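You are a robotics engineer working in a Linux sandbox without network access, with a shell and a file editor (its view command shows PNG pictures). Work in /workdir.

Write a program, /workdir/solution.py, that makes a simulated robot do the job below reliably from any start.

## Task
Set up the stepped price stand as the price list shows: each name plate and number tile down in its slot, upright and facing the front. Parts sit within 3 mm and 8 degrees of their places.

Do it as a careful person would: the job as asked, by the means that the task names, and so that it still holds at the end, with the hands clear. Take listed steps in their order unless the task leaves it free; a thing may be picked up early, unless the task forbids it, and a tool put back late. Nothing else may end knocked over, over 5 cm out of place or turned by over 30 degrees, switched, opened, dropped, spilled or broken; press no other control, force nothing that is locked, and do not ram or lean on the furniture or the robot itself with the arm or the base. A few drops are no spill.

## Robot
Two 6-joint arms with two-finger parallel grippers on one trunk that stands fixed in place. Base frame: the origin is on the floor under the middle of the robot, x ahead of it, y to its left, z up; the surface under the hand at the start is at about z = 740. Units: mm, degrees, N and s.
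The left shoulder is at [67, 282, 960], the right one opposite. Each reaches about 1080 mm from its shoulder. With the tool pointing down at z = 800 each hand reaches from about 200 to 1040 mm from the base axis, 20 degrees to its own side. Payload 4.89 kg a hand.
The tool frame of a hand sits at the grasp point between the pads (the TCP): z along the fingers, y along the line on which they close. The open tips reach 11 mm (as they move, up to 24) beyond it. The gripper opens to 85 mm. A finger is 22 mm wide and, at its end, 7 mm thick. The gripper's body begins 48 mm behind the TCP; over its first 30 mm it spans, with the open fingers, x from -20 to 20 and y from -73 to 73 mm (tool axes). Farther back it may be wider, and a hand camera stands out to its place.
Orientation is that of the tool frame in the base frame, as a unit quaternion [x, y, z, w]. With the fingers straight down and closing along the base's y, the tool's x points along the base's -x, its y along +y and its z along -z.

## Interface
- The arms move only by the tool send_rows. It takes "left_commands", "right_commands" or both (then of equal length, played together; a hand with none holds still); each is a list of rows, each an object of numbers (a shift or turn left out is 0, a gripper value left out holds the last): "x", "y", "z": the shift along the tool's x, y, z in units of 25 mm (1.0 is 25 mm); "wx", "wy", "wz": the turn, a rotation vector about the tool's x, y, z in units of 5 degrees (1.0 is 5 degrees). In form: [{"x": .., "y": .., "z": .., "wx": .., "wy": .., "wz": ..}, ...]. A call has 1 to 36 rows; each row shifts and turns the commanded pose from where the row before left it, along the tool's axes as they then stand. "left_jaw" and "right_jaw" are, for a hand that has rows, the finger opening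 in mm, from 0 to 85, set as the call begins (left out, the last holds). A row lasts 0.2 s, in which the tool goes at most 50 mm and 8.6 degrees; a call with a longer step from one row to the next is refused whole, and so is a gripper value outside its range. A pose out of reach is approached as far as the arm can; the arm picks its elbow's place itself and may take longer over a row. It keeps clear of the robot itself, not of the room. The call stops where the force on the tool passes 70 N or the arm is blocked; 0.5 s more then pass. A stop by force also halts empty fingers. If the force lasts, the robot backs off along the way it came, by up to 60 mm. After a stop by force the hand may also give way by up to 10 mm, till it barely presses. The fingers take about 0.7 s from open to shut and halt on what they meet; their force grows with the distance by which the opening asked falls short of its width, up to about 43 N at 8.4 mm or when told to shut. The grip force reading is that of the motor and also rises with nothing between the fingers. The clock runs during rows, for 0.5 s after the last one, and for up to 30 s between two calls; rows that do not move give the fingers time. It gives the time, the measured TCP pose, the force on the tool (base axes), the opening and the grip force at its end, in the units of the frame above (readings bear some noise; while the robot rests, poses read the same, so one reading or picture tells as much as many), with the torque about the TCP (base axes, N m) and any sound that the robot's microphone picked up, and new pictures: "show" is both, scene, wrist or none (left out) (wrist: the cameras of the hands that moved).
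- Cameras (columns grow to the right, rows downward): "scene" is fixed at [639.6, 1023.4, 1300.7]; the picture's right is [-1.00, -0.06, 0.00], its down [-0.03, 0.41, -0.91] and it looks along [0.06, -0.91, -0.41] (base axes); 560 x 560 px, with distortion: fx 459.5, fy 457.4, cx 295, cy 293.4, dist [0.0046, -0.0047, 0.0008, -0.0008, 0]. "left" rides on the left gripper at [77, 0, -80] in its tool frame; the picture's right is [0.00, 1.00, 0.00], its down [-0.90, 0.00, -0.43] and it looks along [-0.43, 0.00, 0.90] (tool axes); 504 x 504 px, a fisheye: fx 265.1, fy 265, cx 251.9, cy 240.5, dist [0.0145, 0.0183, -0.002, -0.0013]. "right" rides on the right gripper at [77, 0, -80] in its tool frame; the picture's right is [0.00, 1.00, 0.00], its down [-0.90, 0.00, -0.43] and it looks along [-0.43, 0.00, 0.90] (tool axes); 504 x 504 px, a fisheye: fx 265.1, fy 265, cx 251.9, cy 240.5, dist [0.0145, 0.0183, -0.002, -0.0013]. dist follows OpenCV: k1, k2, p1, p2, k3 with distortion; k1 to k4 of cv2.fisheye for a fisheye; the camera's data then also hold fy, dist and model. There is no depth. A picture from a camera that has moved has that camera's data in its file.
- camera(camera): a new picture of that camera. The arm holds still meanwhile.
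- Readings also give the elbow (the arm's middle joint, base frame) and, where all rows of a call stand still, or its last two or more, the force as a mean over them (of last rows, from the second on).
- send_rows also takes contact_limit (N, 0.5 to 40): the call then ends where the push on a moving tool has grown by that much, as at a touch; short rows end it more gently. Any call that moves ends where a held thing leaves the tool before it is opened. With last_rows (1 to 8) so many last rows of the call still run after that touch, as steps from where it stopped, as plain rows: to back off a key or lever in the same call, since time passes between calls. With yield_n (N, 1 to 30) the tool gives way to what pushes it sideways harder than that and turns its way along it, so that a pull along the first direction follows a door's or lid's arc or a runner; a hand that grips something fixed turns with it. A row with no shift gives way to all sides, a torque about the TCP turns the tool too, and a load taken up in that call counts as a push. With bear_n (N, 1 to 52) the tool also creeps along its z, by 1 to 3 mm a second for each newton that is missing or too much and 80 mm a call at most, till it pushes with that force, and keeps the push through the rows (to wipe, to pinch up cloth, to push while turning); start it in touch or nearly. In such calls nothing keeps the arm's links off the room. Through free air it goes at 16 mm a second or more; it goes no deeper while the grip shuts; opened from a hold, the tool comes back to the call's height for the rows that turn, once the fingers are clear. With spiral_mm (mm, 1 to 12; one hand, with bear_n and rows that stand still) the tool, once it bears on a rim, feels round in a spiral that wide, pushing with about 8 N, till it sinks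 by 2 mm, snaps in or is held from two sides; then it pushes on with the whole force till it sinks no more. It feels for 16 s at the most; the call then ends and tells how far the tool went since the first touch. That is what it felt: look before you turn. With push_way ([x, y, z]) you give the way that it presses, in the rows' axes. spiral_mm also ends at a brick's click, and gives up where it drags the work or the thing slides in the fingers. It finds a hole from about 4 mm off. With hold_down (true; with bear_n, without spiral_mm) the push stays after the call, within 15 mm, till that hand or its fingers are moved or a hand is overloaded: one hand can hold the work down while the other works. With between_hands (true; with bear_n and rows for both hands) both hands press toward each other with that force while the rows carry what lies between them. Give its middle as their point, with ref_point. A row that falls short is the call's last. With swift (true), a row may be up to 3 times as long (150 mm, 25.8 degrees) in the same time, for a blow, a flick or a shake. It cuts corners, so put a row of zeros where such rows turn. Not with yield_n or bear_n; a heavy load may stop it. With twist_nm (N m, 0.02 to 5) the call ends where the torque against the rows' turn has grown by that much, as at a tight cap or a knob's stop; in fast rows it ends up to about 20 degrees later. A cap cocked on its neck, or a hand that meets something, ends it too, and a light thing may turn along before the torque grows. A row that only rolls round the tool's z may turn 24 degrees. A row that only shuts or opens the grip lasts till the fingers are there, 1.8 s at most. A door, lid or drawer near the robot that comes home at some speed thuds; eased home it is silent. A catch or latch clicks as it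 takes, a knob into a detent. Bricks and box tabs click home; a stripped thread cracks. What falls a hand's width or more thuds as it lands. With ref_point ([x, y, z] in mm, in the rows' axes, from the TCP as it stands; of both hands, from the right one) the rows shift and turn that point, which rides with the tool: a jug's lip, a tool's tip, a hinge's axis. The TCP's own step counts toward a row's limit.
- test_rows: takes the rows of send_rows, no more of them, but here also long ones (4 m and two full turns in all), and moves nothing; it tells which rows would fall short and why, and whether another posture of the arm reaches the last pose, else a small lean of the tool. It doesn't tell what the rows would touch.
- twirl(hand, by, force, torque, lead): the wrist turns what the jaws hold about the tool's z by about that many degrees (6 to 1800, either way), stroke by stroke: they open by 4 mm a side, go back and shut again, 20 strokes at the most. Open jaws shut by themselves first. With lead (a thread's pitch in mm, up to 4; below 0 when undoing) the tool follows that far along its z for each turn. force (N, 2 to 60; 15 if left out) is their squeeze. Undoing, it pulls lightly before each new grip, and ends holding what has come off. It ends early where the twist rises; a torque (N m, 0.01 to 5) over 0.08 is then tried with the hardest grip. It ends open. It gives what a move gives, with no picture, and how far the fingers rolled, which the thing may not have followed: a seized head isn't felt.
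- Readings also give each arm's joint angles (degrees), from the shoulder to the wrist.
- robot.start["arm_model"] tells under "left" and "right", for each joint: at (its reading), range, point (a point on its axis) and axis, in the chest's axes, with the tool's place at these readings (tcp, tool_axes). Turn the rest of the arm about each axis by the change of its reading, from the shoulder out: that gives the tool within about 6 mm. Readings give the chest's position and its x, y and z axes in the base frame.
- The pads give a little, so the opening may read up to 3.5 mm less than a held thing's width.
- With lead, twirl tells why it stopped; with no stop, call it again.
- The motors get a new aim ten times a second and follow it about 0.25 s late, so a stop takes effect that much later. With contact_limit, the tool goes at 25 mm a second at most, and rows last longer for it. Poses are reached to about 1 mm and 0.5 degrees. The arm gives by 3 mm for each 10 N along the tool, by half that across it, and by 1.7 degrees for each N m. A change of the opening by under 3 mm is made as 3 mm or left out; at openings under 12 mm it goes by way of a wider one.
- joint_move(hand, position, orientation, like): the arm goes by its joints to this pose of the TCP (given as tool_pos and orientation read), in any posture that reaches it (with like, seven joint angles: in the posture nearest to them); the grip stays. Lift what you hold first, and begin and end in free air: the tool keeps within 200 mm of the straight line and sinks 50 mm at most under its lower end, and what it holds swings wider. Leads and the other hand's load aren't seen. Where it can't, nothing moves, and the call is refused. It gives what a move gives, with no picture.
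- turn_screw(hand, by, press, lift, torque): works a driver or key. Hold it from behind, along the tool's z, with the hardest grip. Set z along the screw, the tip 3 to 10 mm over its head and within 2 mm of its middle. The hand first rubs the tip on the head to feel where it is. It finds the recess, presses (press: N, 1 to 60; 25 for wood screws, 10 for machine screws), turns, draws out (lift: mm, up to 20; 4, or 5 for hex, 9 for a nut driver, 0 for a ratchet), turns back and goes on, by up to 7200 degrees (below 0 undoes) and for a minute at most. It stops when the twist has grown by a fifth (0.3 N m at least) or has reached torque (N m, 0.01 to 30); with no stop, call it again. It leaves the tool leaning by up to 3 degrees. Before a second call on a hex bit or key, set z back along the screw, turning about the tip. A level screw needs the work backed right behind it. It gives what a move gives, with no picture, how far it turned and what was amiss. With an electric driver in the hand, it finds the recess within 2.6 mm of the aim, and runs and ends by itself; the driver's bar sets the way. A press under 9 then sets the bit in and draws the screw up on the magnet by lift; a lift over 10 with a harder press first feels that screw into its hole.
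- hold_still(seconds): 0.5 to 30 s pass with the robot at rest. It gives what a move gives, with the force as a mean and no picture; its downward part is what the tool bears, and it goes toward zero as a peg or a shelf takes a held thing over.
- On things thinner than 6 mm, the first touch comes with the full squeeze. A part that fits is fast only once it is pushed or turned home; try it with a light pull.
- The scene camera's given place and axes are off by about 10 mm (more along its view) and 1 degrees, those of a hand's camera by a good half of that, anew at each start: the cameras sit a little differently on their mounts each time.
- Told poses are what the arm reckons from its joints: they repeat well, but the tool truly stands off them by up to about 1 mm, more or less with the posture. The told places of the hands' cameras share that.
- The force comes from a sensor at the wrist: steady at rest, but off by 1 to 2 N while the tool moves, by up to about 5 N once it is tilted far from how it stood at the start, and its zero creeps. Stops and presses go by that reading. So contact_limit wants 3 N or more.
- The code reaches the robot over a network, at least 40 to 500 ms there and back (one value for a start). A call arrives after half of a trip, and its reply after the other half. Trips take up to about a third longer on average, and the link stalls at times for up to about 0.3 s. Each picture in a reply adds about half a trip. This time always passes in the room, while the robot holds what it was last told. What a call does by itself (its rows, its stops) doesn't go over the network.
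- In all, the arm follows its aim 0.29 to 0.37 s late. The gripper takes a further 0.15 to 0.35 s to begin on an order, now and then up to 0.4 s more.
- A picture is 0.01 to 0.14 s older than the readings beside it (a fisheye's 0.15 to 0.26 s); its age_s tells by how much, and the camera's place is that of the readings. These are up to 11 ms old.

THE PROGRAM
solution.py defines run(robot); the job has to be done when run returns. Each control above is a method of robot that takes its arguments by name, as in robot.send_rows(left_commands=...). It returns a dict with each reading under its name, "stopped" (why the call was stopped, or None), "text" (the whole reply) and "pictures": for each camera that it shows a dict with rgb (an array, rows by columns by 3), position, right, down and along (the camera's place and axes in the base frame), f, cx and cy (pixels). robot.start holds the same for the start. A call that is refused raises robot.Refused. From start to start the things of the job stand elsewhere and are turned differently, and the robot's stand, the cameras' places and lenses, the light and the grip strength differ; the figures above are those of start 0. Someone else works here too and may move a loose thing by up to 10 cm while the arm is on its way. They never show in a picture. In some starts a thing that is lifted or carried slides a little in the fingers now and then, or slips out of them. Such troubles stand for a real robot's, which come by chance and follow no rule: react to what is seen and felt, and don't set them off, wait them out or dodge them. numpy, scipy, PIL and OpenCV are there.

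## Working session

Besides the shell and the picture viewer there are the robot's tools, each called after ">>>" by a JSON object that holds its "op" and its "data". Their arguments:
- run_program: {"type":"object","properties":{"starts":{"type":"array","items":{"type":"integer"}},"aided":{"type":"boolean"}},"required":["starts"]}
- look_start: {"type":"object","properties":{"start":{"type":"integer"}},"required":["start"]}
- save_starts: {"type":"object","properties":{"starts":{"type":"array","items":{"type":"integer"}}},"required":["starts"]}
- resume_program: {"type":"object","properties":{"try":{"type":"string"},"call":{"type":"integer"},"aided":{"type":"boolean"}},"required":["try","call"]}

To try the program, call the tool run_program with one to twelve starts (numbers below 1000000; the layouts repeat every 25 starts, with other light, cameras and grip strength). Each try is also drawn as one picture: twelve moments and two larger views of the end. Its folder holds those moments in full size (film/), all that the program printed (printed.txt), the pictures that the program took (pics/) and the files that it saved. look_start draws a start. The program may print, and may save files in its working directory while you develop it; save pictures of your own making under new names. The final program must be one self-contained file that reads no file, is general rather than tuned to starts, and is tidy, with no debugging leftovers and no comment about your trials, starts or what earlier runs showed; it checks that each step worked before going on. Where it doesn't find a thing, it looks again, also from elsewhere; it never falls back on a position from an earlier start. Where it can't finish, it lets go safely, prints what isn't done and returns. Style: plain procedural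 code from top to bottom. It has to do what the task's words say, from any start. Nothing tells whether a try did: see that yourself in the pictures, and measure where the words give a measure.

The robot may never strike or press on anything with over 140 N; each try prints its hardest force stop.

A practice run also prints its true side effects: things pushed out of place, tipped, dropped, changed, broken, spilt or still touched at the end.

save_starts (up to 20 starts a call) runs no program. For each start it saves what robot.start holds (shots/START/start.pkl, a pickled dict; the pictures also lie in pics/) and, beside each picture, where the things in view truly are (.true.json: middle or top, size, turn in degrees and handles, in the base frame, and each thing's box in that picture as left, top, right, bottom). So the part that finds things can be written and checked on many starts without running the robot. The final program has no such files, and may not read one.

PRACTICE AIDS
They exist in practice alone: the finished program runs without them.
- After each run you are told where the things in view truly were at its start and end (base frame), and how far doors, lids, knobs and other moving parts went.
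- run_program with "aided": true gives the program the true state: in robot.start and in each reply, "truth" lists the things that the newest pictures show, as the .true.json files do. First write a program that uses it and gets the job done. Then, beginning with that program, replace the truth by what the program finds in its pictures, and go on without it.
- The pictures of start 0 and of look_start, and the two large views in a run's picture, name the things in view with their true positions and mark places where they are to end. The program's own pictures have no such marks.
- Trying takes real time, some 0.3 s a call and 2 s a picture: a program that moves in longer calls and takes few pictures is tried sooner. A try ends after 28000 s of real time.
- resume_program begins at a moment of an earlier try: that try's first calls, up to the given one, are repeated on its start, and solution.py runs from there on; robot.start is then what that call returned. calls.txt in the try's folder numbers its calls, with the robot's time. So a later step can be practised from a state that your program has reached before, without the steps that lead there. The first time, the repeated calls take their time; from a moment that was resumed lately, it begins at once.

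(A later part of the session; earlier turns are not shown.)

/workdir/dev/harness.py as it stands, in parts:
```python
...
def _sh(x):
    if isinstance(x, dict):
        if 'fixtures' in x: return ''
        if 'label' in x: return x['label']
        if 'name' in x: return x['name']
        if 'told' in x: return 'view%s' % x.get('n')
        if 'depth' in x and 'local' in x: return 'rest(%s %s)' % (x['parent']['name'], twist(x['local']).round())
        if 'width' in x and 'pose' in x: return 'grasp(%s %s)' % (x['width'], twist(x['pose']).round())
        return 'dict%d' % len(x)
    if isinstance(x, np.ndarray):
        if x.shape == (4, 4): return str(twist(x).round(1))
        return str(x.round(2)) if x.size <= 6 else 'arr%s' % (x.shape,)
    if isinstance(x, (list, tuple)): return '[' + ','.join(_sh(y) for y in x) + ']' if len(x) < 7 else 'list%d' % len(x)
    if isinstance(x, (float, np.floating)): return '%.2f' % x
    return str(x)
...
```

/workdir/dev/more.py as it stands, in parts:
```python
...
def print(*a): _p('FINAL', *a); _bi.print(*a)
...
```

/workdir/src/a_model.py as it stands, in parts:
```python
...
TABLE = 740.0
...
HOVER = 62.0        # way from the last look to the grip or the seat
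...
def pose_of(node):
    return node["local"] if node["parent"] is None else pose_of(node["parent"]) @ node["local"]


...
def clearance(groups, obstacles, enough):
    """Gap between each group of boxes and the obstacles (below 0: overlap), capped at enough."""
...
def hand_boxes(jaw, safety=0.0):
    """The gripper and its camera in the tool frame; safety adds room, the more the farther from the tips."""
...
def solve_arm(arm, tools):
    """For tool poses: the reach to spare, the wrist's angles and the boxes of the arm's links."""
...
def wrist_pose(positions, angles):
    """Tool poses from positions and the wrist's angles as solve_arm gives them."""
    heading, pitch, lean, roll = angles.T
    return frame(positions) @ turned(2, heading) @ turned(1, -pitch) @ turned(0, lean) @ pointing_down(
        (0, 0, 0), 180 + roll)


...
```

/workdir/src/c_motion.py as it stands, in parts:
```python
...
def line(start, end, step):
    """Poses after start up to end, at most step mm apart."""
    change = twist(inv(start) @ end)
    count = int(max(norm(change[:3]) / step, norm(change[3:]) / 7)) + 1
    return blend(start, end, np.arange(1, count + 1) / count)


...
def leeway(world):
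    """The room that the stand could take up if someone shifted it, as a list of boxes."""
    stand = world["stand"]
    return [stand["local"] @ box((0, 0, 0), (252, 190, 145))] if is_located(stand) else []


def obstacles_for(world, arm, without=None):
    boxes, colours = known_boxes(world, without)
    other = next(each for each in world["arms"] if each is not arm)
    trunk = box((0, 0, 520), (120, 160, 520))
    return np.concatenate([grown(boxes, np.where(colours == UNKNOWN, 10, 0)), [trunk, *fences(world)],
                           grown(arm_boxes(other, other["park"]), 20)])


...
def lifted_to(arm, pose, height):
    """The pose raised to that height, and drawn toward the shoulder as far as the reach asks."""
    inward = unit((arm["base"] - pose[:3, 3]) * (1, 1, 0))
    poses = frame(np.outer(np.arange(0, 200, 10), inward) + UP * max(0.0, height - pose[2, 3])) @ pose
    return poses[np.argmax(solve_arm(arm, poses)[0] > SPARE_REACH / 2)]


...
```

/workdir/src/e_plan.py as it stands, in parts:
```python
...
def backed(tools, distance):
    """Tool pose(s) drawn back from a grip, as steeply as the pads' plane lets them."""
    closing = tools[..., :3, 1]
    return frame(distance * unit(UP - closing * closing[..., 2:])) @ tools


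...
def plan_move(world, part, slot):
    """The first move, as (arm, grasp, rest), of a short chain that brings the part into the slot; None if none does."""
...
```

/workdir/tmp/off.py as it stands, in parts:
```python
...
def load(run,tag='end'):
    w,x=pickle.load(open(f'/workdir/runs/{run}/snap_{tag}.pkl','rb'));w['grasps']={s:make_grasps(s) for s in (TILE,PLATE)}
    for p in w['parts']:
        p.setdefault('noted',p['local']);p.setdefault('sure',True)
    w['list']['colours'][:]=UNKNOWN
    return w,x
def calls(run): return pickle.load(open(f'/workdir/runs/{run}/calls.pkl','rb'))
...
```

```bash
cd /workdir; python3 tmp/sm.py '014_*' | cut -c1-400; python3 tmp/rec.py '014_*' | cut -c1-330; tail -n +8 tmp/o2.txt | cut -c1-300
```

```text
== 014_start0
X-SALADA#18 
    l6>stand[0, 0, 0] gT0 INJ !66 pF pF S77:0.87 z761  plateR [ 0.2 0.2 -0.2] 90/90.0 S85:0.81 z761  plateR [0.4 0.2 0.1] 90/90.0 FF[0.00,-0.97,0.00,-0.95] X-SALADA#18 
    l52>plate rack[90, 0, 0] gT15 pT FF[0.00,-0.97,0.00,-0.97] X-SALADA#18 pF 
    l52>plate rack[127, 0, 127] gT45 H114:0.53[-1.7, 0.3, 0.1, -0.1, 0.1, -0.5][2.6, -0.7, 0.6]90/89.8 pT FF[0.00,-0.96,0.00,-0.94] X-SALADA#18 pF 
    l6>plate rack[-127, 0, 127] gT15 pT FT[-0.94,-0.95,0.69,-0.95] X-SALADA#18 pF 
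    l6>stand[0, 0, 0] gT45 pT pF set_part=True
MARMITEX#19 
    l6>stand[0, 0, 0] gT45 INJ !169 pF pF S180:0.87 z762  plateR [-0.2 -0.5 0.3] 90/90.0 S189:0.94 z762  plateR [ 0.2 -0.5 -0.4] 90/90.0 FF[0.00,-0.98,0.00,-0.98] MARMITEX#19 
    l52>plate rack[90, 0, 0] gT30 H210:0.55[-0.2, 0.5, -0.4, 0.2, -0.3, -0.2][0.7, -0.4, -0.3]90/90.1 pT FF[0.00,-0.98,0.00,-0.98] MARMITEX#19 pF 
    l52>plate rack[90, 0, 0] gT0 pT FF[0.00,-0.98,0.00,-0.98] MARMITEX#19 pF 
    l52>plate rack[127, 0, 127] gT45 H248:0.76[-2.2, -0.1, 0.0, -0.2, 0.1, -0.3][2.9, -0.8, 0.1]90/89.9 pT FT[-0.96,-0.97,0.85,-0.98] MARMITEX#19 pF 
    l6>plate rack[-127, 0, 127] gT15 pT FT[0.00,-0.98,0.00,-0.97] MARMITEX#19 pF 
    l6>plate rack[0, 90, 0] gT0 pT pF 
    l6>plate rack[0, 0, 180] gT45 pT FT[0.00,-0.90,0.00,-0.98] MARMITEX#19 pF 
    l6>stand[0, 0, 0] gT15 pT pF set_part=True
8#12 
    l6>stand[0, 0, 0] gT0 INJ !435 pF pF GONE439 S446:0.94 z771  tileR [ 0.1 -0.1 1.2] 65/114.3 S455:0.95 z770  tileR [-0. -0.1 1.1] 65/114.5 FT[-0.49,-0.97,0.93,-0.87] 6#10 S455:0.98 z763  tileR [-0. -2.1 -0.8] 90/88.0 S463:0.79 z762  tileR [ 0.3 -0.5 1.1] 90/90.0 FF[0.00,-1.00,0.00,-1.00] 8#12 
    l30>tile rack[69, -69, -69] gT0 pT FF[0.00,-1.00,0.00,-1.00] 8#12 pF 
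    l30>tile rack[69, -69, -69] gT0 pT FF[0.00,-1.00,0.00,-1.00] 8#12 pF 
    l30>tile rack[69, -69, -69] gT0 pT FF[0.00,-1.00,0.00,-1.00] 8#12 pF 
    l30>tile rack[69, -69, -69] gT0 pT FF[0.00,-1.00,0.00,-1.00] 8#12 pF 
    l30>tile rack[69, -69, -69] gT0 pT FF[0.00,-1.00,0.00,-1.00] 8#12 pF 
    l30>tile rack[69, -69, -69] gT0 pT FF[0.00,-1.00,0.00,-1.00] 8#12 pF 
    l30>tile rack[69, -69, -69] gT0 pT FF[0.00,-0.99,0.00,-1.00] 8#12 pF 
    l30>tile rack[69, -69, -69] gT0 pT FF[0.00,-1.00,0.00,-1.00] 8#12 pF 
    l30>tile rack[69, -69, -69] gT0 pT FF[0.00,-1.00,0.00,-1.00] 8#12 pF 
    l30>tile rack[69, -69, -69] gT0 pT FF[0.00,-1.00,0.00,-1.00] 8#12 pF 
    l30>tile rack[69, -69, -69] gT0 pT FF[0.00,-1.00,0.00,-1.00] 8#12 pF 
    l30>tile rack[69, -69, -69] gT0 pT FF[0.00,-0.99,0.00,-0.99] 8#12 pF 
    l30>tile rack[69, -69, -69] gT0 pT FF[0.00,-0.99,0.00,-0.99] 8#12 pF 
    l30>tile rack[69, -69, -69] gT0 pT FF[0.00,-1.00,0.00,-1.00] 8#12 pF 
    l30>tile rack[69, -69, -69] gT0 pT FF[0.00,-1.00,0.00,-1.00] 8#12 pF 
    l30>tile rack[69, -69, -69] gT0 pT FF[0.00,-1.00,0.00,-1.00] 8#12 pF 
    l30>tile rack[69, -69, -69] gT0 pT FF[0.00,-1.00,0.00,-1.00] 8#12 pF 
    l30>tile rack[69, -69, -69] gT0 pT FF[0.00,-1.00,0.00,-1.00] 8#12 pF 
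    l30>tile rack[69, -69, -69] gT0 pT FF[0.00,-1.00,0.00,-1.00] 8#12 pF set_part=False
0#0 
    l6>stand[0, 0, 0] gT0 INJ !847 pF pF S858:0.68 z745  None [ 1.1 -2.2 0.3] 90/95.6 S866:no S874:0.62 z746  None [-0.7 -2.8 -0.6] 90/82.8 S882:0.62 z744  None [ 0.2 -0.9 -0.7] 90/92.0 FF[0.00,-0.98,0.00,-0.99] 0#0 
    l52>tile rack[69, -69, -69] GONE884 gF4 S894:0.95 z743  None [-0.6 -0. 0.1] 90/90.0 S902:0.79 z743  None [ 0.7 -0. -0.1] 90/90.0 FF[0.00,-1.00,0.00,-1.00] 0#0 
    l30>plate rack[0, 0, 180] gT45 H913:0.55[-0.1, -0.1, -0.4, -0.0, 0.0, -0.0][-0.4, -1.2, -0.3]180/0.1 pT FT[-0.54,-0.73,0.72,-0.99] 0#0 TypeError: 'NoneType' object is not subscriptable TypeError: 'NoneType' object is not subscriptable
== 014_start1
X-SALADA#18 
    l6>stand[0, 0, 0] gT0 INJ !88 pF pF S99:0.93 z760  plateR [-1.5 0.6 0.2] 90/90.0 S107:0.73 z760  plateR [ 1.6 0.6 -0.1] 90/90.0 FT[0.00,0.46,0.00,-0.90] X-SALADA#18 
    l52>plate rack[-127, 0, 127] gT45 H118:1.00[2.7, -0.4, 0.3, 0.0, 0.2, -0.2][-3.1, -0.4, -1.2]90/90.2 pT FT[0.00,-0.87,0.00,-0.82] X-SALADA#18 pF 
    l6>stand[0, 0, 0] gT45 !137 pT pF set_part=True
MARMITEX#19 
    l6>stand[0, 0, 0] gT0 INJ !150 pF pF S161:0.90 z761  plateR [ 1. 0.2 -0.5] 90/90.0 S169:0.87 z761  plateR [-1. 0.2 0.6] 90/90.0 FF[0.00,-0.99,0.00,-0.99] MARMITEX#19 
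    l52>plate rack[0, -90, 0] gT45 pT FT[0.77,-0.91,-1.10,-0.94] MARMITEX#19 pF 
    l6>stand[0, 0, 0] gT45 !201 pT pF set_part=True
8#12 
    l6>stand[0, 0, 0] gT0 INJ !316 pF pF GONE320 S327:0.78 z762  tileR [-2.1 -0.8 -0.9] 90/94.2 S335:0.80 z760  tileR [-1.5 0.7 -0.8] 90/90.0 FT[0.00,-0.48,0.00,0.97] 8#12 S335:0.87 z776  tileR [ 2.9 1.8 -1.1] 37/140.9 S343:0.75 z775  tileR [ 1.4 1.7 -1.2] 37/143.5 FT[-0.82,0.87,-0.99,-0.43] 9#13 
    l52>plate rack[-69, -69, 69] gT0 pT pF 
    l30>plate rack[0, 0, 0] gT45 pT pF 
    l6>stand[0, 0, 0] gT0 pT pF set_part=True
0#0 
    l6>stand[0, 0, 0] gT0 INJ !404 pF pF S415:no S423:no GONE424 S431:no S439:no S447:no set_part=False
1#4 
    l6>stand[0, 0, 0] gT0 INJ !454 pF pF S465:no S473:no S481:0.65 z763  tileR [ 1. -2.3 -0. ] 90/84.0 S490:0.71 z763  tileR [-0.5 -2.5 -0.3] 90/92.0 FF[0.00,-0.05,0.00,-0.50] 0#0 SWAP S490:no 
    l52>plate rack[-127, 0, 127] gT34 H499:0.53[5.4, -0.7, -0.1, -0.2, -0.0, -0.3][-6.4, 1.5, -0.0]90/90.0 !500 pT FT[0.00,0.60,0.00,0.61] 1#4 pF 
    l6>plate rack[0, 0, 0] gT45 H517:1.00[-0.0, -0.3, -1.3, -0.1, 0.0, -0.1][2.2, 0.5, 0.3]0/0.1 pT FT[-0.76,0.00,-0.30,0.00] 1#4 SWAP pF S532:no S540:no GONE541 S548:no S556:no S564:no set_part=False
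9#14 S572:1.00 z771 slot tileR S580:0.86 z771 slot tileR FT[0.13,-0.65,-0.19,-0.99] 1#4 SWAP S580:0.67 z771 slot tileR [-1.7 -0.4 0.9] 0/0.6 S588:0.74 z771 slot tileR [-1.7 0.4 -0.8] 0/179.6 FT[0.02,-0.98,0.15,-0.64] 1#4 SWAP S588:0.66 z744  None [-1.9 -0.2 -1.1] 90/91.7 S596:no 
    l6>stand[0, 0, 0] gT0 !606 !607sp pT pF set_part=True
0#2 
    l6>stand[0, 0, 0] gT0 pT pF set_part=True
0#0 
    l6>stand[0, 0, 0] gT0 H724:0.81[-0.1, 0.1, -1.7, -0.3, 0.1, -0.0][-0.2, -0.6, 2.3]0/0.3 pT FF[-0.16,0.00,-0.09,0.01] 0#0 pF 
    l6>stand[0, 0, 0] gT1 pT FF[-0.99,0.00,-0.57,0.00] 0#0 pF 
    l6>stand[0, 0, 0] gT0 H764:0.93[-0.1, 0.1, -1.9, -0.2, -0.0, -0.0][0.5, -0.1, 2.7]1/0.3 pT FF[-0.17,0.00,-0.11,-0.02] 0#0 pF 
    NOPLAN set_part=False
1#4 S781:0.63 z849  None S789:no S797:no S805:no S813:no S821:no set_part=False
0#2 set_part=True
5#8 S837:1.00 z778 slot stand [ 0.7 -0.6 0.4] 0/0.5 S845:0.94 z778 slot stand [ 0.9 -0.6 0.4] 0/0.4 FT[0.20,-0.53,-0.21,-0.99] 1#4 SWAP S845:no set_part=True
0#0 
    l6>stand[0, 0, 0] gT1 pT FF[-0.98,0.00,-0.57,0.00] 0#0 pF 
    l6>stand[0, 0, 0] gT0 !877 pT FF[-0.16,0.00,-0.09,-0.06] 0#0 pF 
    NOPLAN set_part=False
1#4 S893:no S901:no S909:no S917:no S925:no set_part=False
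0#2 set_part=True
5#8 S941:1.00 z778 slot stand [-1. 0.6 0.3] 0/0.5 S949:0.96 z778 slot stand [-1. 0.6 0.3] 0/0.4 FF[-0.95,-0.13,-0.54,0.55] 0#1 SWAP S949:0.84 z842 slot stand [ 0.8 -0.4 0.5] 0/0.5 S957:0.84 z842 slot stand [-0.8 -0.3 -0.5] 0/179.7 FF[-0.14,-0.97,0.96,-0.56] 0#1 SWAP S957:no set_part=True
0#0 set_part=False
1#4 S965:no S973:no S981:no S989:no S997:no set_part=False
0#1 set_part=False
0#2 set_part=True
== 014_start6
QUILO#16 
    l6>stand[0, 0, 0] gT0 INJ !100 pF pF S111:1.00 z761  plateR [ 0.3 -0.4 -0.6] 90/90.0 S119:0.99 z761  plateR [ 0.2 -0.4 -0.6] 90/90.0 FF[0.00,-0.99,0.00,-0.99] QUILO#16 
    l52>plate rack[0, -90, 0] gT45 !131 pT FT[0.86,-0.96,-0.92,-0.98] QUILO#16 pF 
    l6>stand[0, 0, 0] gT45 pT pF set_part=True
5#9 
    l6>stand[0, 0, 0] gT30 INJ !200 pF pF S211:1.00 z762  tileR S219:0.87 z761  tileR FF[0.00,-0.92,0.00,-0.99] 5#9 
    l30>plate rack[90, 0, 0] gT0 !229 pT FF[0.00,-0.99,0.00,-0.99] 5#9 pF 
    l30>plate rack[0, 0, 0] gT45 pT FT[0.97,-0.71,0.10,-0.99] 5#9 pF 
    l6>stand[0, 0, 0] gT30 H269:0.00[-0.0, 0.0, 0.0, 0.0, 0.0, 0.0][0.0]None pT pF set_part=True
8#12 
    l6>stand[0, 0, 0] gT0 !314drop pF pF GONE317 S324:1.00 z772  tileR [ 0.5 0.6 -0.3] 99/81.1 S332:0.90 z772  tileR [ 0.5 -0.6 0.1] 99/99.2 FF[-0.98,0.00,-0.98,0.00] 5#8 S332:1.00 z776  tileR [ 0.1 0.3 -0.7] 37/36.2 S340:1.00 z775  tileR [ 0. -0.3 -0.4] 37/36.4 FF[-0.99,-0.37,-0.90,0.73] 8#12 SWAP 
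    l6>plate rack[0, -90, 0] gT21 !352 pT FT[0.62,-0.30,-0.08,-0.63] 8#12 pF 
    l6>tile rack[0, 0, 0] gT45 !372 pF pF S382:0.92 z775  tileR [-0.4 0.6 0.4] 39/141.9 S390:0.82 z775  tileR [-0.3 -0.6 -0.7] 39/38.0 FT[0.98,-0.82,-0.38,-0.99] 8#12 
    l6>stand[0, 0, 0] gT23 pT pF set_part=True
1#3 
    l6>stand[0, 0, 0] gF5 
    l6>stand[0, 0, 0] gF5 
    l6>stand[0, 0, 0] gF5 
    l6>stand[0, 0, 0] gF5 
    l6>stand[0, 0, 0] gF5 
    l6>stand[0, 0, 0] gF5 
    l6>stand[0, 0, 0] gF5 
    l6>stand[0, 0, 0] gF5 
    l6>stand[0, 0, 0] gF5 
    l6>stand[0, 0, 0] gF5 
    l6>stand[0, 0, 0] gF5 
    l6>stand[0, 0, 0] gF5 
    l6>stand[0, 0, 0] gF5 
    l6>stand[0, 0, 0] gF5 
    l6>stand[0, 0, 0] gF5 
    l6>stand[0, 0, 0] gF5 
    l6>stand[0, 0, 0] gF5 
    l6>stand[0, 0, 0] gF5 
    l6>stand[0, 0, 0] gF5 
    l6>stand[0, 0, 0] gF5 set_part=False
4#7 
    l6>stand[0, 0, 0] gT0 INJ pF pF S526:0.90 z762  tileR [-0.3 -0.5 -0.3] 90/90.0 S534:0.93 z762  tileR [ 0.3 -0.5 0.6] 90/90.0 FF[0.00,-0.99,0.00,-0.99] 4#7 
    l30>tile rack[90, 0, 0] gT0 H541:1.00[0.2, -1.6, 0.5, 0.2, -0.0, -0.0][0.6, 2.1, 0.9]90/90.3 pT FF[0.00,-0.99,0.00,-0.99] 4#7 pF 
    r30>tile rack[0, 0, 0] gF9 
    r30>tile rack[0, 0, 0] gF9 
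    r30>tile rack[0, 0, 0] gF9 
    r30>tile rack[0, 0, 0] gF9 
    r30>tile rack[0, 0, 0] gF9 
    r30>tile rack[0, 0, 0] gF9 
    r30>tile rack[0, 0, 0] gF9 
    r30>tile rack[0, 0, 0] gF9 
    r30>tile rack[0, 0, 0] gF9 
    r30>tile rack[0, 0, 0] gF9 
    r30>tile rack[0, 0, 0] gF9 
    r30>tile rack[0, 0, 0] gF9 
    r30>tile rack[0, 0, 0] gF9 
    r30>tile rack[0, 0, 0] gF9 
    r30>tile rack[0, 0, 0] gF9 
    r30>tile rack[0, 0, 0] gF9 
    r30>tile rack[0, 0, 0] gF9 
    r30>tile rack[0, 0, 0] gF9 set_part=False
0#2 
    l6>stand[0, 0, 0] gT0 pT pF set_part=True
4#7 
    r30>tile rack[0, 0, 0] gF0 
    r30>tile rack[0, 0, 0] gF0 
    r30>tile rack[0, 0, 0] gF0 
    r30>tile rack[0, 0, 0] gF0 
    r30>tile rack[0, 0, 0] gF0 
    r30>tile rack[0, 0, 0] gF0 
    r30>tile rack[0, 0, 0] gF0 
    r30>tile rack[0, 0, 0] gF0 
    r30>tile rack[0, 0, 0] gF0 
    r30>tile rack[0, 0, 0] gF0 
    r30>tile rack[0, 0, 0] gF0 
    r30>tile rack[0, 0, 0] gF0 
    r30>tile rack[0, 0, 0] gF0 
    r30>tile rack[0, 0, 0] gF0 
    r30>tile rack[0, 0, 0] gF0 
    r30>tile rack[0, 0, 0] gF0 
    r30>tile rack[0, 0, 0] gF0 
    r30>tile rack[0, 0, 0] gF0 
    r30>tile rack[0, 0, 0] gF0 
    r30>tile rack[0, 0, 0] gF0 set_part=False
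4#7 
    r30>tile rack[0, 0, 0] gF0 
    r30>tile rack[0, 0, 0] gF0 
    r30>tile rack[0, 0, 0] gF0 
    r30>tile rack[0, 0, 0] gF0 
    r30>tile rack[0, 0, 0] gF0 
    r30>tile rack[0, 0, 0] gF0 
    r30>tile rack[0, 0, 0] gF0 
    r30>tile rack[0, 0, 0] gF0 
    r30>tile rack[0, 0, 0] gF0 
    r30>tile rack[0, 0, 0] gF0 
    r30>tile rack[0, 0, 0] gF0 
    r30>tile rack[0, 0, 0] gF0 
    r30>tile rack[0, 0, 0] gF0 
    r30>tile rack[0, 0, 0] gF0 
    r30>tile rack[0, 0, 0] gF0 
    r30>tile rack[0, 0, 0] gF0 
    r30>tile rack[0, 0, 0] gF0 
    r30>tile rack[0, 0, 0] gF0 
    r30>tile rack[0, 0, 0] gF0 
    r30>tile rack[0, 0, 0] gF0 set_part=False
4#7 
    r30>tile rack[0, 0, 0] gF0 
    r30>tile rack[0, 0, 0] gF0 
    r30>tile rack[0, 0, 0] gF0 
    r30>tile rack[0, 0, 0] gF0 
    r30>tile rack[0, 0, 0] gF0 
    r30>tile rack[0, 0, 0] gF0 
    r30>tile rack[0, 0, 0] gF0 
    r30>tile rack[0, 0, 0] gF0 
    r30>tile rack[0, 0, 0] gF0 
    r30>tile rack[0, 0, 0] gF0 
    r30>tile rack[0, 0, 0] gF0 
    r30>tile rack[0, 0, 0] gF0 
    r30>tile rack[0, 0, 0] gF0 
    r30>tile rack[0, 0, 0] gF0 
    r30>tile rack[0, 0, 0] gF0 
    r30>tile rack[0, 0, 0] gF0 
    r30>tile rack[0, 0, 0] gF0 
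    r30>tile rack[0, 0, 0] gF0 
    r30>tile rack[0, 0, 0] gF0 
    r30>tile rack[0, 0, 0] gF0 set_part=False
0#2 set_part=True
== 014_start7
COXINHA#17 
    l6>stand[0, 0, 0] gT15 INJ pF pF S60:0.98 z784  plateR S68:0.99 z784  plateR FT[-0.83,-0.95,-0.78,0.98] COXINHA#17 
    l6>stand[0, 0, 0] gT15 pT pF set_part=True
QUILO#16 
    l6>stand[0, 0, 0] gT1 INJ !138 pF pF S149:0.98 z761  plateR [-0.6 -0.4 0.9] 90/90.0 S157:0.90 z761  plateR [-0.6 -0.4 0.8] 90/90.0 FT[0.00,-0.85,0.00,0.92] QUILO#16 
    l52>plate rack[0, 90, 0] gT45 H168:1.00[5.3, 0.6, -0.0, 0.0, -0.1, 0.0][-4.5, 0.3, 0.4]90/89.8 pT pF 
    l6>stand[0, 0, 0] gT45 H184:0.93[0.3, 0.2, -0.9, 0.1, -0.1, -0.2][2.1, -0.8, -1.1]1/0.5 pT pF set_part=True
9#14 
    l6>stand[0, 0, 0] gT0 !347drop pF pF S357:0.90 z744  None [-0.2 -1.3 1. ] 90/83.7 S366:0.61 z745  None [-0. -1.8 -1. ] 90/96.9 FF[0.00,-0.99,0.00,-0.95] 9#14 
    l30>tile rack[90, 0, 0] gT7 H377:0.56[0.1, -3.8, -0.6, -1.8, 0.0, -0.0][0.9, 2.2, 0.5]97/88.2 !378 pT FF[0.00,-0.99,0.00,-0.99] 9#14 TypeError: 'NoneType' object is not subscriptable TypeError: 'NoneType' object is not subscriptable
1007 CO.15/6 [DROP COXINHA on plate rack z761 tilt0 +0] [ 20. -20.] [ -0. -20.] [ 20. -20.] [ -0. -20.] [ 20. -20.] [  0. -20.] [ 20. -20.] [ -0. -20.] [ 20. -20.] [ -0. -20.] [ 20. -20.] [ -0. -20.] [ 20. -20.] [ -0. -20.] [ 20. -20.] [ -0. -20.] [ 20. -20.] [ -0. -20.] [ 20. -20.] LATER [ -0. -20.
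1008 [DROP X-SALADA on plate rack z761 tilt0 +0] X-.0/52 X-.45/52 X-.45/6 X-.15/6 13
1009 [ 20. -40.] [DROP MARMITEX on plate rack z761 tilt0 +0] [  20. -100.] MA.15/52 MA.45/52 MA.45/6 MA.15/6 20
1010 [ 20. -80.] [DROP MARMITEX on plate rack z784 tilt88 +0] 5
1011 [DROP X-SALADA on plate rack z761 tilt0 +0] X-.45/52 X-.45/6 5
1012 [ 40. -60.] [DROP MARMITEX on plate rack z761 tilt0 +0] [  40. -100.] MA.45/52 MA.45/6 25
1013 [DROP COXINHA on plate rack z761 tilt0 +0] [ 20. -40.] [ 20. -60.] [ 20. -40.] [ 20. -60.] [ 20. -40.] [ 20. -60.] [ 20. -40.] [ 20. -60.] [ 20. -40.] [ 20. -60.] [ 20. -40.] [ 20. -60.] [ 20. -40.] [ 20. -60.] [ 20. -40.] [ 20. -60.] [ 20. -40.] [ 20. -60.] [ 20. -40.] LATER [ 20. -60.] [ 20. 
1014 [ -0. -20.] [DROP MARMITEX on plate rack z761 tilt0 +0] MA.30/52 MA.45/52 MA.45/6 MA.15/6 17
1015 [  40. -100.] MA.15/6 [DROP MARMITEX on plate rack z761 tilt0 +0] LATER FAIL [('MARMITEX', array([-117.,   56.,   21.,   45.,  -98.,  -98.]))] 23
1016 [  0. -60.] [DROP MARMITEX on plate rack z761 tilt0 +0] [   0. -100.] MA.45/52 MA.45/6 20
1017 [DROP QUILO on None z743 tilt0 +0] LATER 0.15/6 FAIL [('QUILO', array([669., 609., 743.,  70., -68., -68.]))] 8
1018 [DROP QUILO on plate rack z761 tilt0 +0] QU.45/52 QU.45/6 7
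1019 [DROP X-SALADA on plate rack slot z772 tilt90 +0] 1
1020 [DROP QUILO on plate rack z761 tilt0 +0] QU.45/52 QU.45/6 5
1021 [DROP COXINHA on plate rack z761 tilt0 +0] CO.0/52 CO.45/52 CO.45/6 5
1022 [DROP QUILO on plate rack z761 tilt0 +0] QU.45/52 QU.45/6 21
1023 [DROP X-SALADA on plate rack z761 tilt0 +0] X-.0/52 X-.45/52 X-.45/6 9
1024 [DROP MARMITEX on plate rack z761 tilt0 +0] MA.0/52 MA.45/52 MA.45/6 12Traceback (most recent call last):
  File "/workdir/tmp/sm.py", line 5, in <module>
    conf={k:min([float(x) for x in re.findall(r'\] '+k+r' 2.00  = (\S+)',b)],default=-1) for k in ('stand','tile rack','plate rack')};conf['far']=min([float(x) for x in re.findall(r'far  = ([\d.]+)',b)],default=-1)
                 ~~~~~^^^
ValueError: could not convert string to float: 'None'
```

```bash
cd /workdir && sed -i "s/ 2.00  = (\\\\S+)'/ 2.00  = ([\\\\d.]+)'/" tmp/sm.py && sed -i "s/(x\['parent'\]\['name'\], twist/(_sh(x['parent']), twist/" dev/harness.py && python3 tmp/sm.py '014_*' | grep -v "^   " | cut -c1-200; grep -h "part_in_place.*= False" runs/014_*/log.txt | cut -c1-150; grep -h PRINT runs/014_*/log.txt | sed 's/.*True \[\([-0-9.]*\),.*/\1/' | sort -n | head -20 | tr '\n' ' '; cat > tmp/t23.py <<'E'
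exec(open('tmp/off.py').read())
def why(w,a,goal):
    start=a['aim'];obs=obstacles_for(w,a);hand=hand_boxes(a['jaw'],1.0)
    print('start',start[:3,3],solve_arm(a,start[None])[:2],'goal',goal[:3,3],solve_arm(a,goal[None])[:2])
    for height in np.arange(max(start[2,3],goal[2,3]),TABLE+650,100):
        ends=np.array([lifted_to(a,p,height) for p in (start,goal)]);places,angles=ends[:,:3,3],solve_arm(a,ends)[1]
        share=np.arange(1,21)[:,None]/20;cr=wrist_pose(*(e[0]+share*(e[1]-e[0]) for e in (places,angles)))
        print(int(height),[(int(solve_arm(a,x)[0].min()),int(clearance(solve_arm(a,x)[2][:,1:],obs,10).min()),int(clearance(x[:,None]@hand,o,20).min())) for x,o in ((line(start,ends[0],25),obs),(cr,[*obs,*leeway(w)]),(line(ends[1],goal,25),obs))])
w,x=load('014_start6');p=w['parts'][7];C=calls('014_start6')
a,g,r=plan_move(w,p,w['stand']['slots'][17]);a['jaw']=40;G=backed(pose_of(p)@g['pose'],HOVER)
print(a['name']);why(w,a,G)
E
python3 tmp/t23.py; grep -B8 -A3 -m1 "set_part  1#3" runs/014_start6/log.txt | cut -c1-170
```

```text
014_start0 ['READ_OK'] [('0.90', '0.12')] conf [0.75, 0.69, 0.01, 0.15] part 0.39 set 15 / 17 spiral 2 again 0 1 lost 5 EXC 2914 FINAL EXC            ~~~^^^
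014_start1 ['READ_OK'] [('0.76', '0.12')] conf [0.68, 0.69, 0.72, 0.67] part 0.41 set 75 / 84 spiral 1 again 0 0 lost 12  3042 FINAL Not done: the tile for slot 5 of the stand, from its front left; th
014_start6 ['READ_OK'] [('0.90', '0.11')] conf [0.87, 0.8, 0.77, 0.69] part 0.29 set 79 / 84 spiral 1 again 0 0 lost 5  1999 FINAL Not done: the tile for slot 5 of the stand, from its front left; the 
014_start7 ['READ_OK'] [('0.93', '0.10')] conf [0.79, 0.68, 0.86, 0.67] part 0.62 set 14 / 15 spiral 0 again 0 2 lost 3 EXC 1141 FINAL EXC            ~~~^^^
    < part_in_place  [view439,view441,view443,view445] 6#10  = False 0.39 [ 0.8  0.  -0.   0.2] TRUE-est [-6.9 -0.1 -2.5] tilt 65/0.2 t=1295 cpu=0.0
    < part_in_place  [view884] 0#0  = False 0.44 [-0.  0.  0.  0.] TRUE-est [-0.7 -0.5 -0.3] tilt 90/91.5 t=2800 cpu=0.0
    < part_in_place  [view320,view322,view324,view326] 9#13  = False 0.42 [ 1.8 -0.2 -0.   0.3] TRUE-est [ 9.9 -1.6  3.7] tilt 37/0.4 t=924 cpu=0.0
    < part_in_place  [view424,view426,view428,view430] 9#14  = False 0.48 [ 0.1  0.2 -0.  -0.6] TRUE-est [ 0.7 -0.1 -0.2] tilt 0/0.5 t=1249 cpu=0.0
    < part_in_place  [view541,view543,view545,view547] 5#9  = False 0.46 [ 0.2 -1.6  0.   4. ]  t=1623 cpu=0.0
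  < part_in_place  [view824] 5#8  = False 0.49 [-0.1 -0.  -0.   0. ] TRUE-est [ 1.  -0.5  0.4] tilt 0/0.2 t=2452 cpu=0.0
  < part_in_place  [view928] 5#8  = False 0.49 [ 0.1  0.  -0.  -0.1] TRUE-est [ 1.  -0.5  0.3] tilt 0/0.3 t=2795 cpu=0.0
  < part_in_place  [view932] 0#1  = False 0.49 [-0.  -0.2 -0.   0.6] TRUE-est [ 0.8 -0.5  0.5] tilt 0/0.4 t=2804 cpu=0.0
  < part_in_place  [view1000] 5#8  = False 0.41 [ 0.1  0.1 -0.  -0.2] TRUE-est [ 1.1 -0.5  0.3] tilt 0/0.4 t=3034 cpu=0.0
    < part_in_place  [view317,view319,view321,view323] 5#8  = False 0.29 [-0.6  0.1 -0.  -0.2] TRUE-est [-9.5 -0.1  3. ] tilt 37/0.4 t=855 cpu=0.0
  < part_in_place  [view716] 5#9  = False 0.35 [-0.2 -0.2 -0.   0.7]  t=1992 cpu=0.0
0.66 0.67 0.68 0.70 0.70 0.74 0.76 0.76 0.77 0.78 0.78 0.78 0.80 0.81 0.81 0.81 0.82 0.82 0.83 0.83 right
start [ 362.3  -718.92 1202.  ] (array([246.58]), array([[-62.94,   0.31,  -0.19,  18.17]])) goal [435.09 167.59 845.33] (array([293.83]), array([[ 58.71,  26.25, -38.1 , -51.54]]))
1201 [(246, 10, 20), (177, 10, -28), (190, 10, -28)]
1301 [(159, 10, 20), (114, 10, 5), (130, 10, -28)]
  < look_at  arr(4, 3) [-125.     -0.67  140.  ]  = view422 left stray [16. -2. 24.] lean 5 t=1167 cpu=0.1
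  HOLD view422 True [908] tile rack far  = None [908] plate rack far  = None [908] stand far  = 0.98
  < part_in_place  [view422] 0#1  = True 1.00 [ 0.3 -0.2 -0.   0.7] TRUE-est [-0.1  0.5 -0.3] tilt 0/0.7 t=1167 cpu=0.0
  PRINT True [0.99,0.00,-0.15,0.00] 0#1 
  < put_down  left rest(tile rack [-53. -90.  32.   0.   0.   0.])  = False  t=1167 cpu=0.0
< set_part = None SET=True TRUE-est [ 0.2  0.3 -0.3] tilt 0/0.2 t=1167 cpu=0.9
< put_down  left rest(tile rack [-53. -90.  32.   0.   0.   0.])  = False  t=1167 cpu=0.0
< put_down  right None  = False  t=1167 cpu=0.0
> set_part  1#3 rest(stand [  6.  13. 102.   0.   0.   0.]) 
  < plan_move  1#3 rest(stand [  6.  13. 102.   0.   0.   0.])  = [left,grasp(6.0 [ -0.   0.  18. 180.   0.   0.]),rest(stand [  6.  13. 102.   0.   0.   0.])]  t=1167 cp
  < grip  left 1#3 grasp(6.0 [ -0.   0.  18. 180.   0.   0.])  = False jaw 16.0 lean 5 t=1170 cpu=0.1
  < plan_move  1#3 rest(stand [  6.  13. 102.   0.   0.   0.])  = [left,grasp(6.0 [ -0.   0.  18. 180.   0.   0.]),rest(stand [  6.  13. 102.   0.   0.   0.])]  t=1170 cp
```

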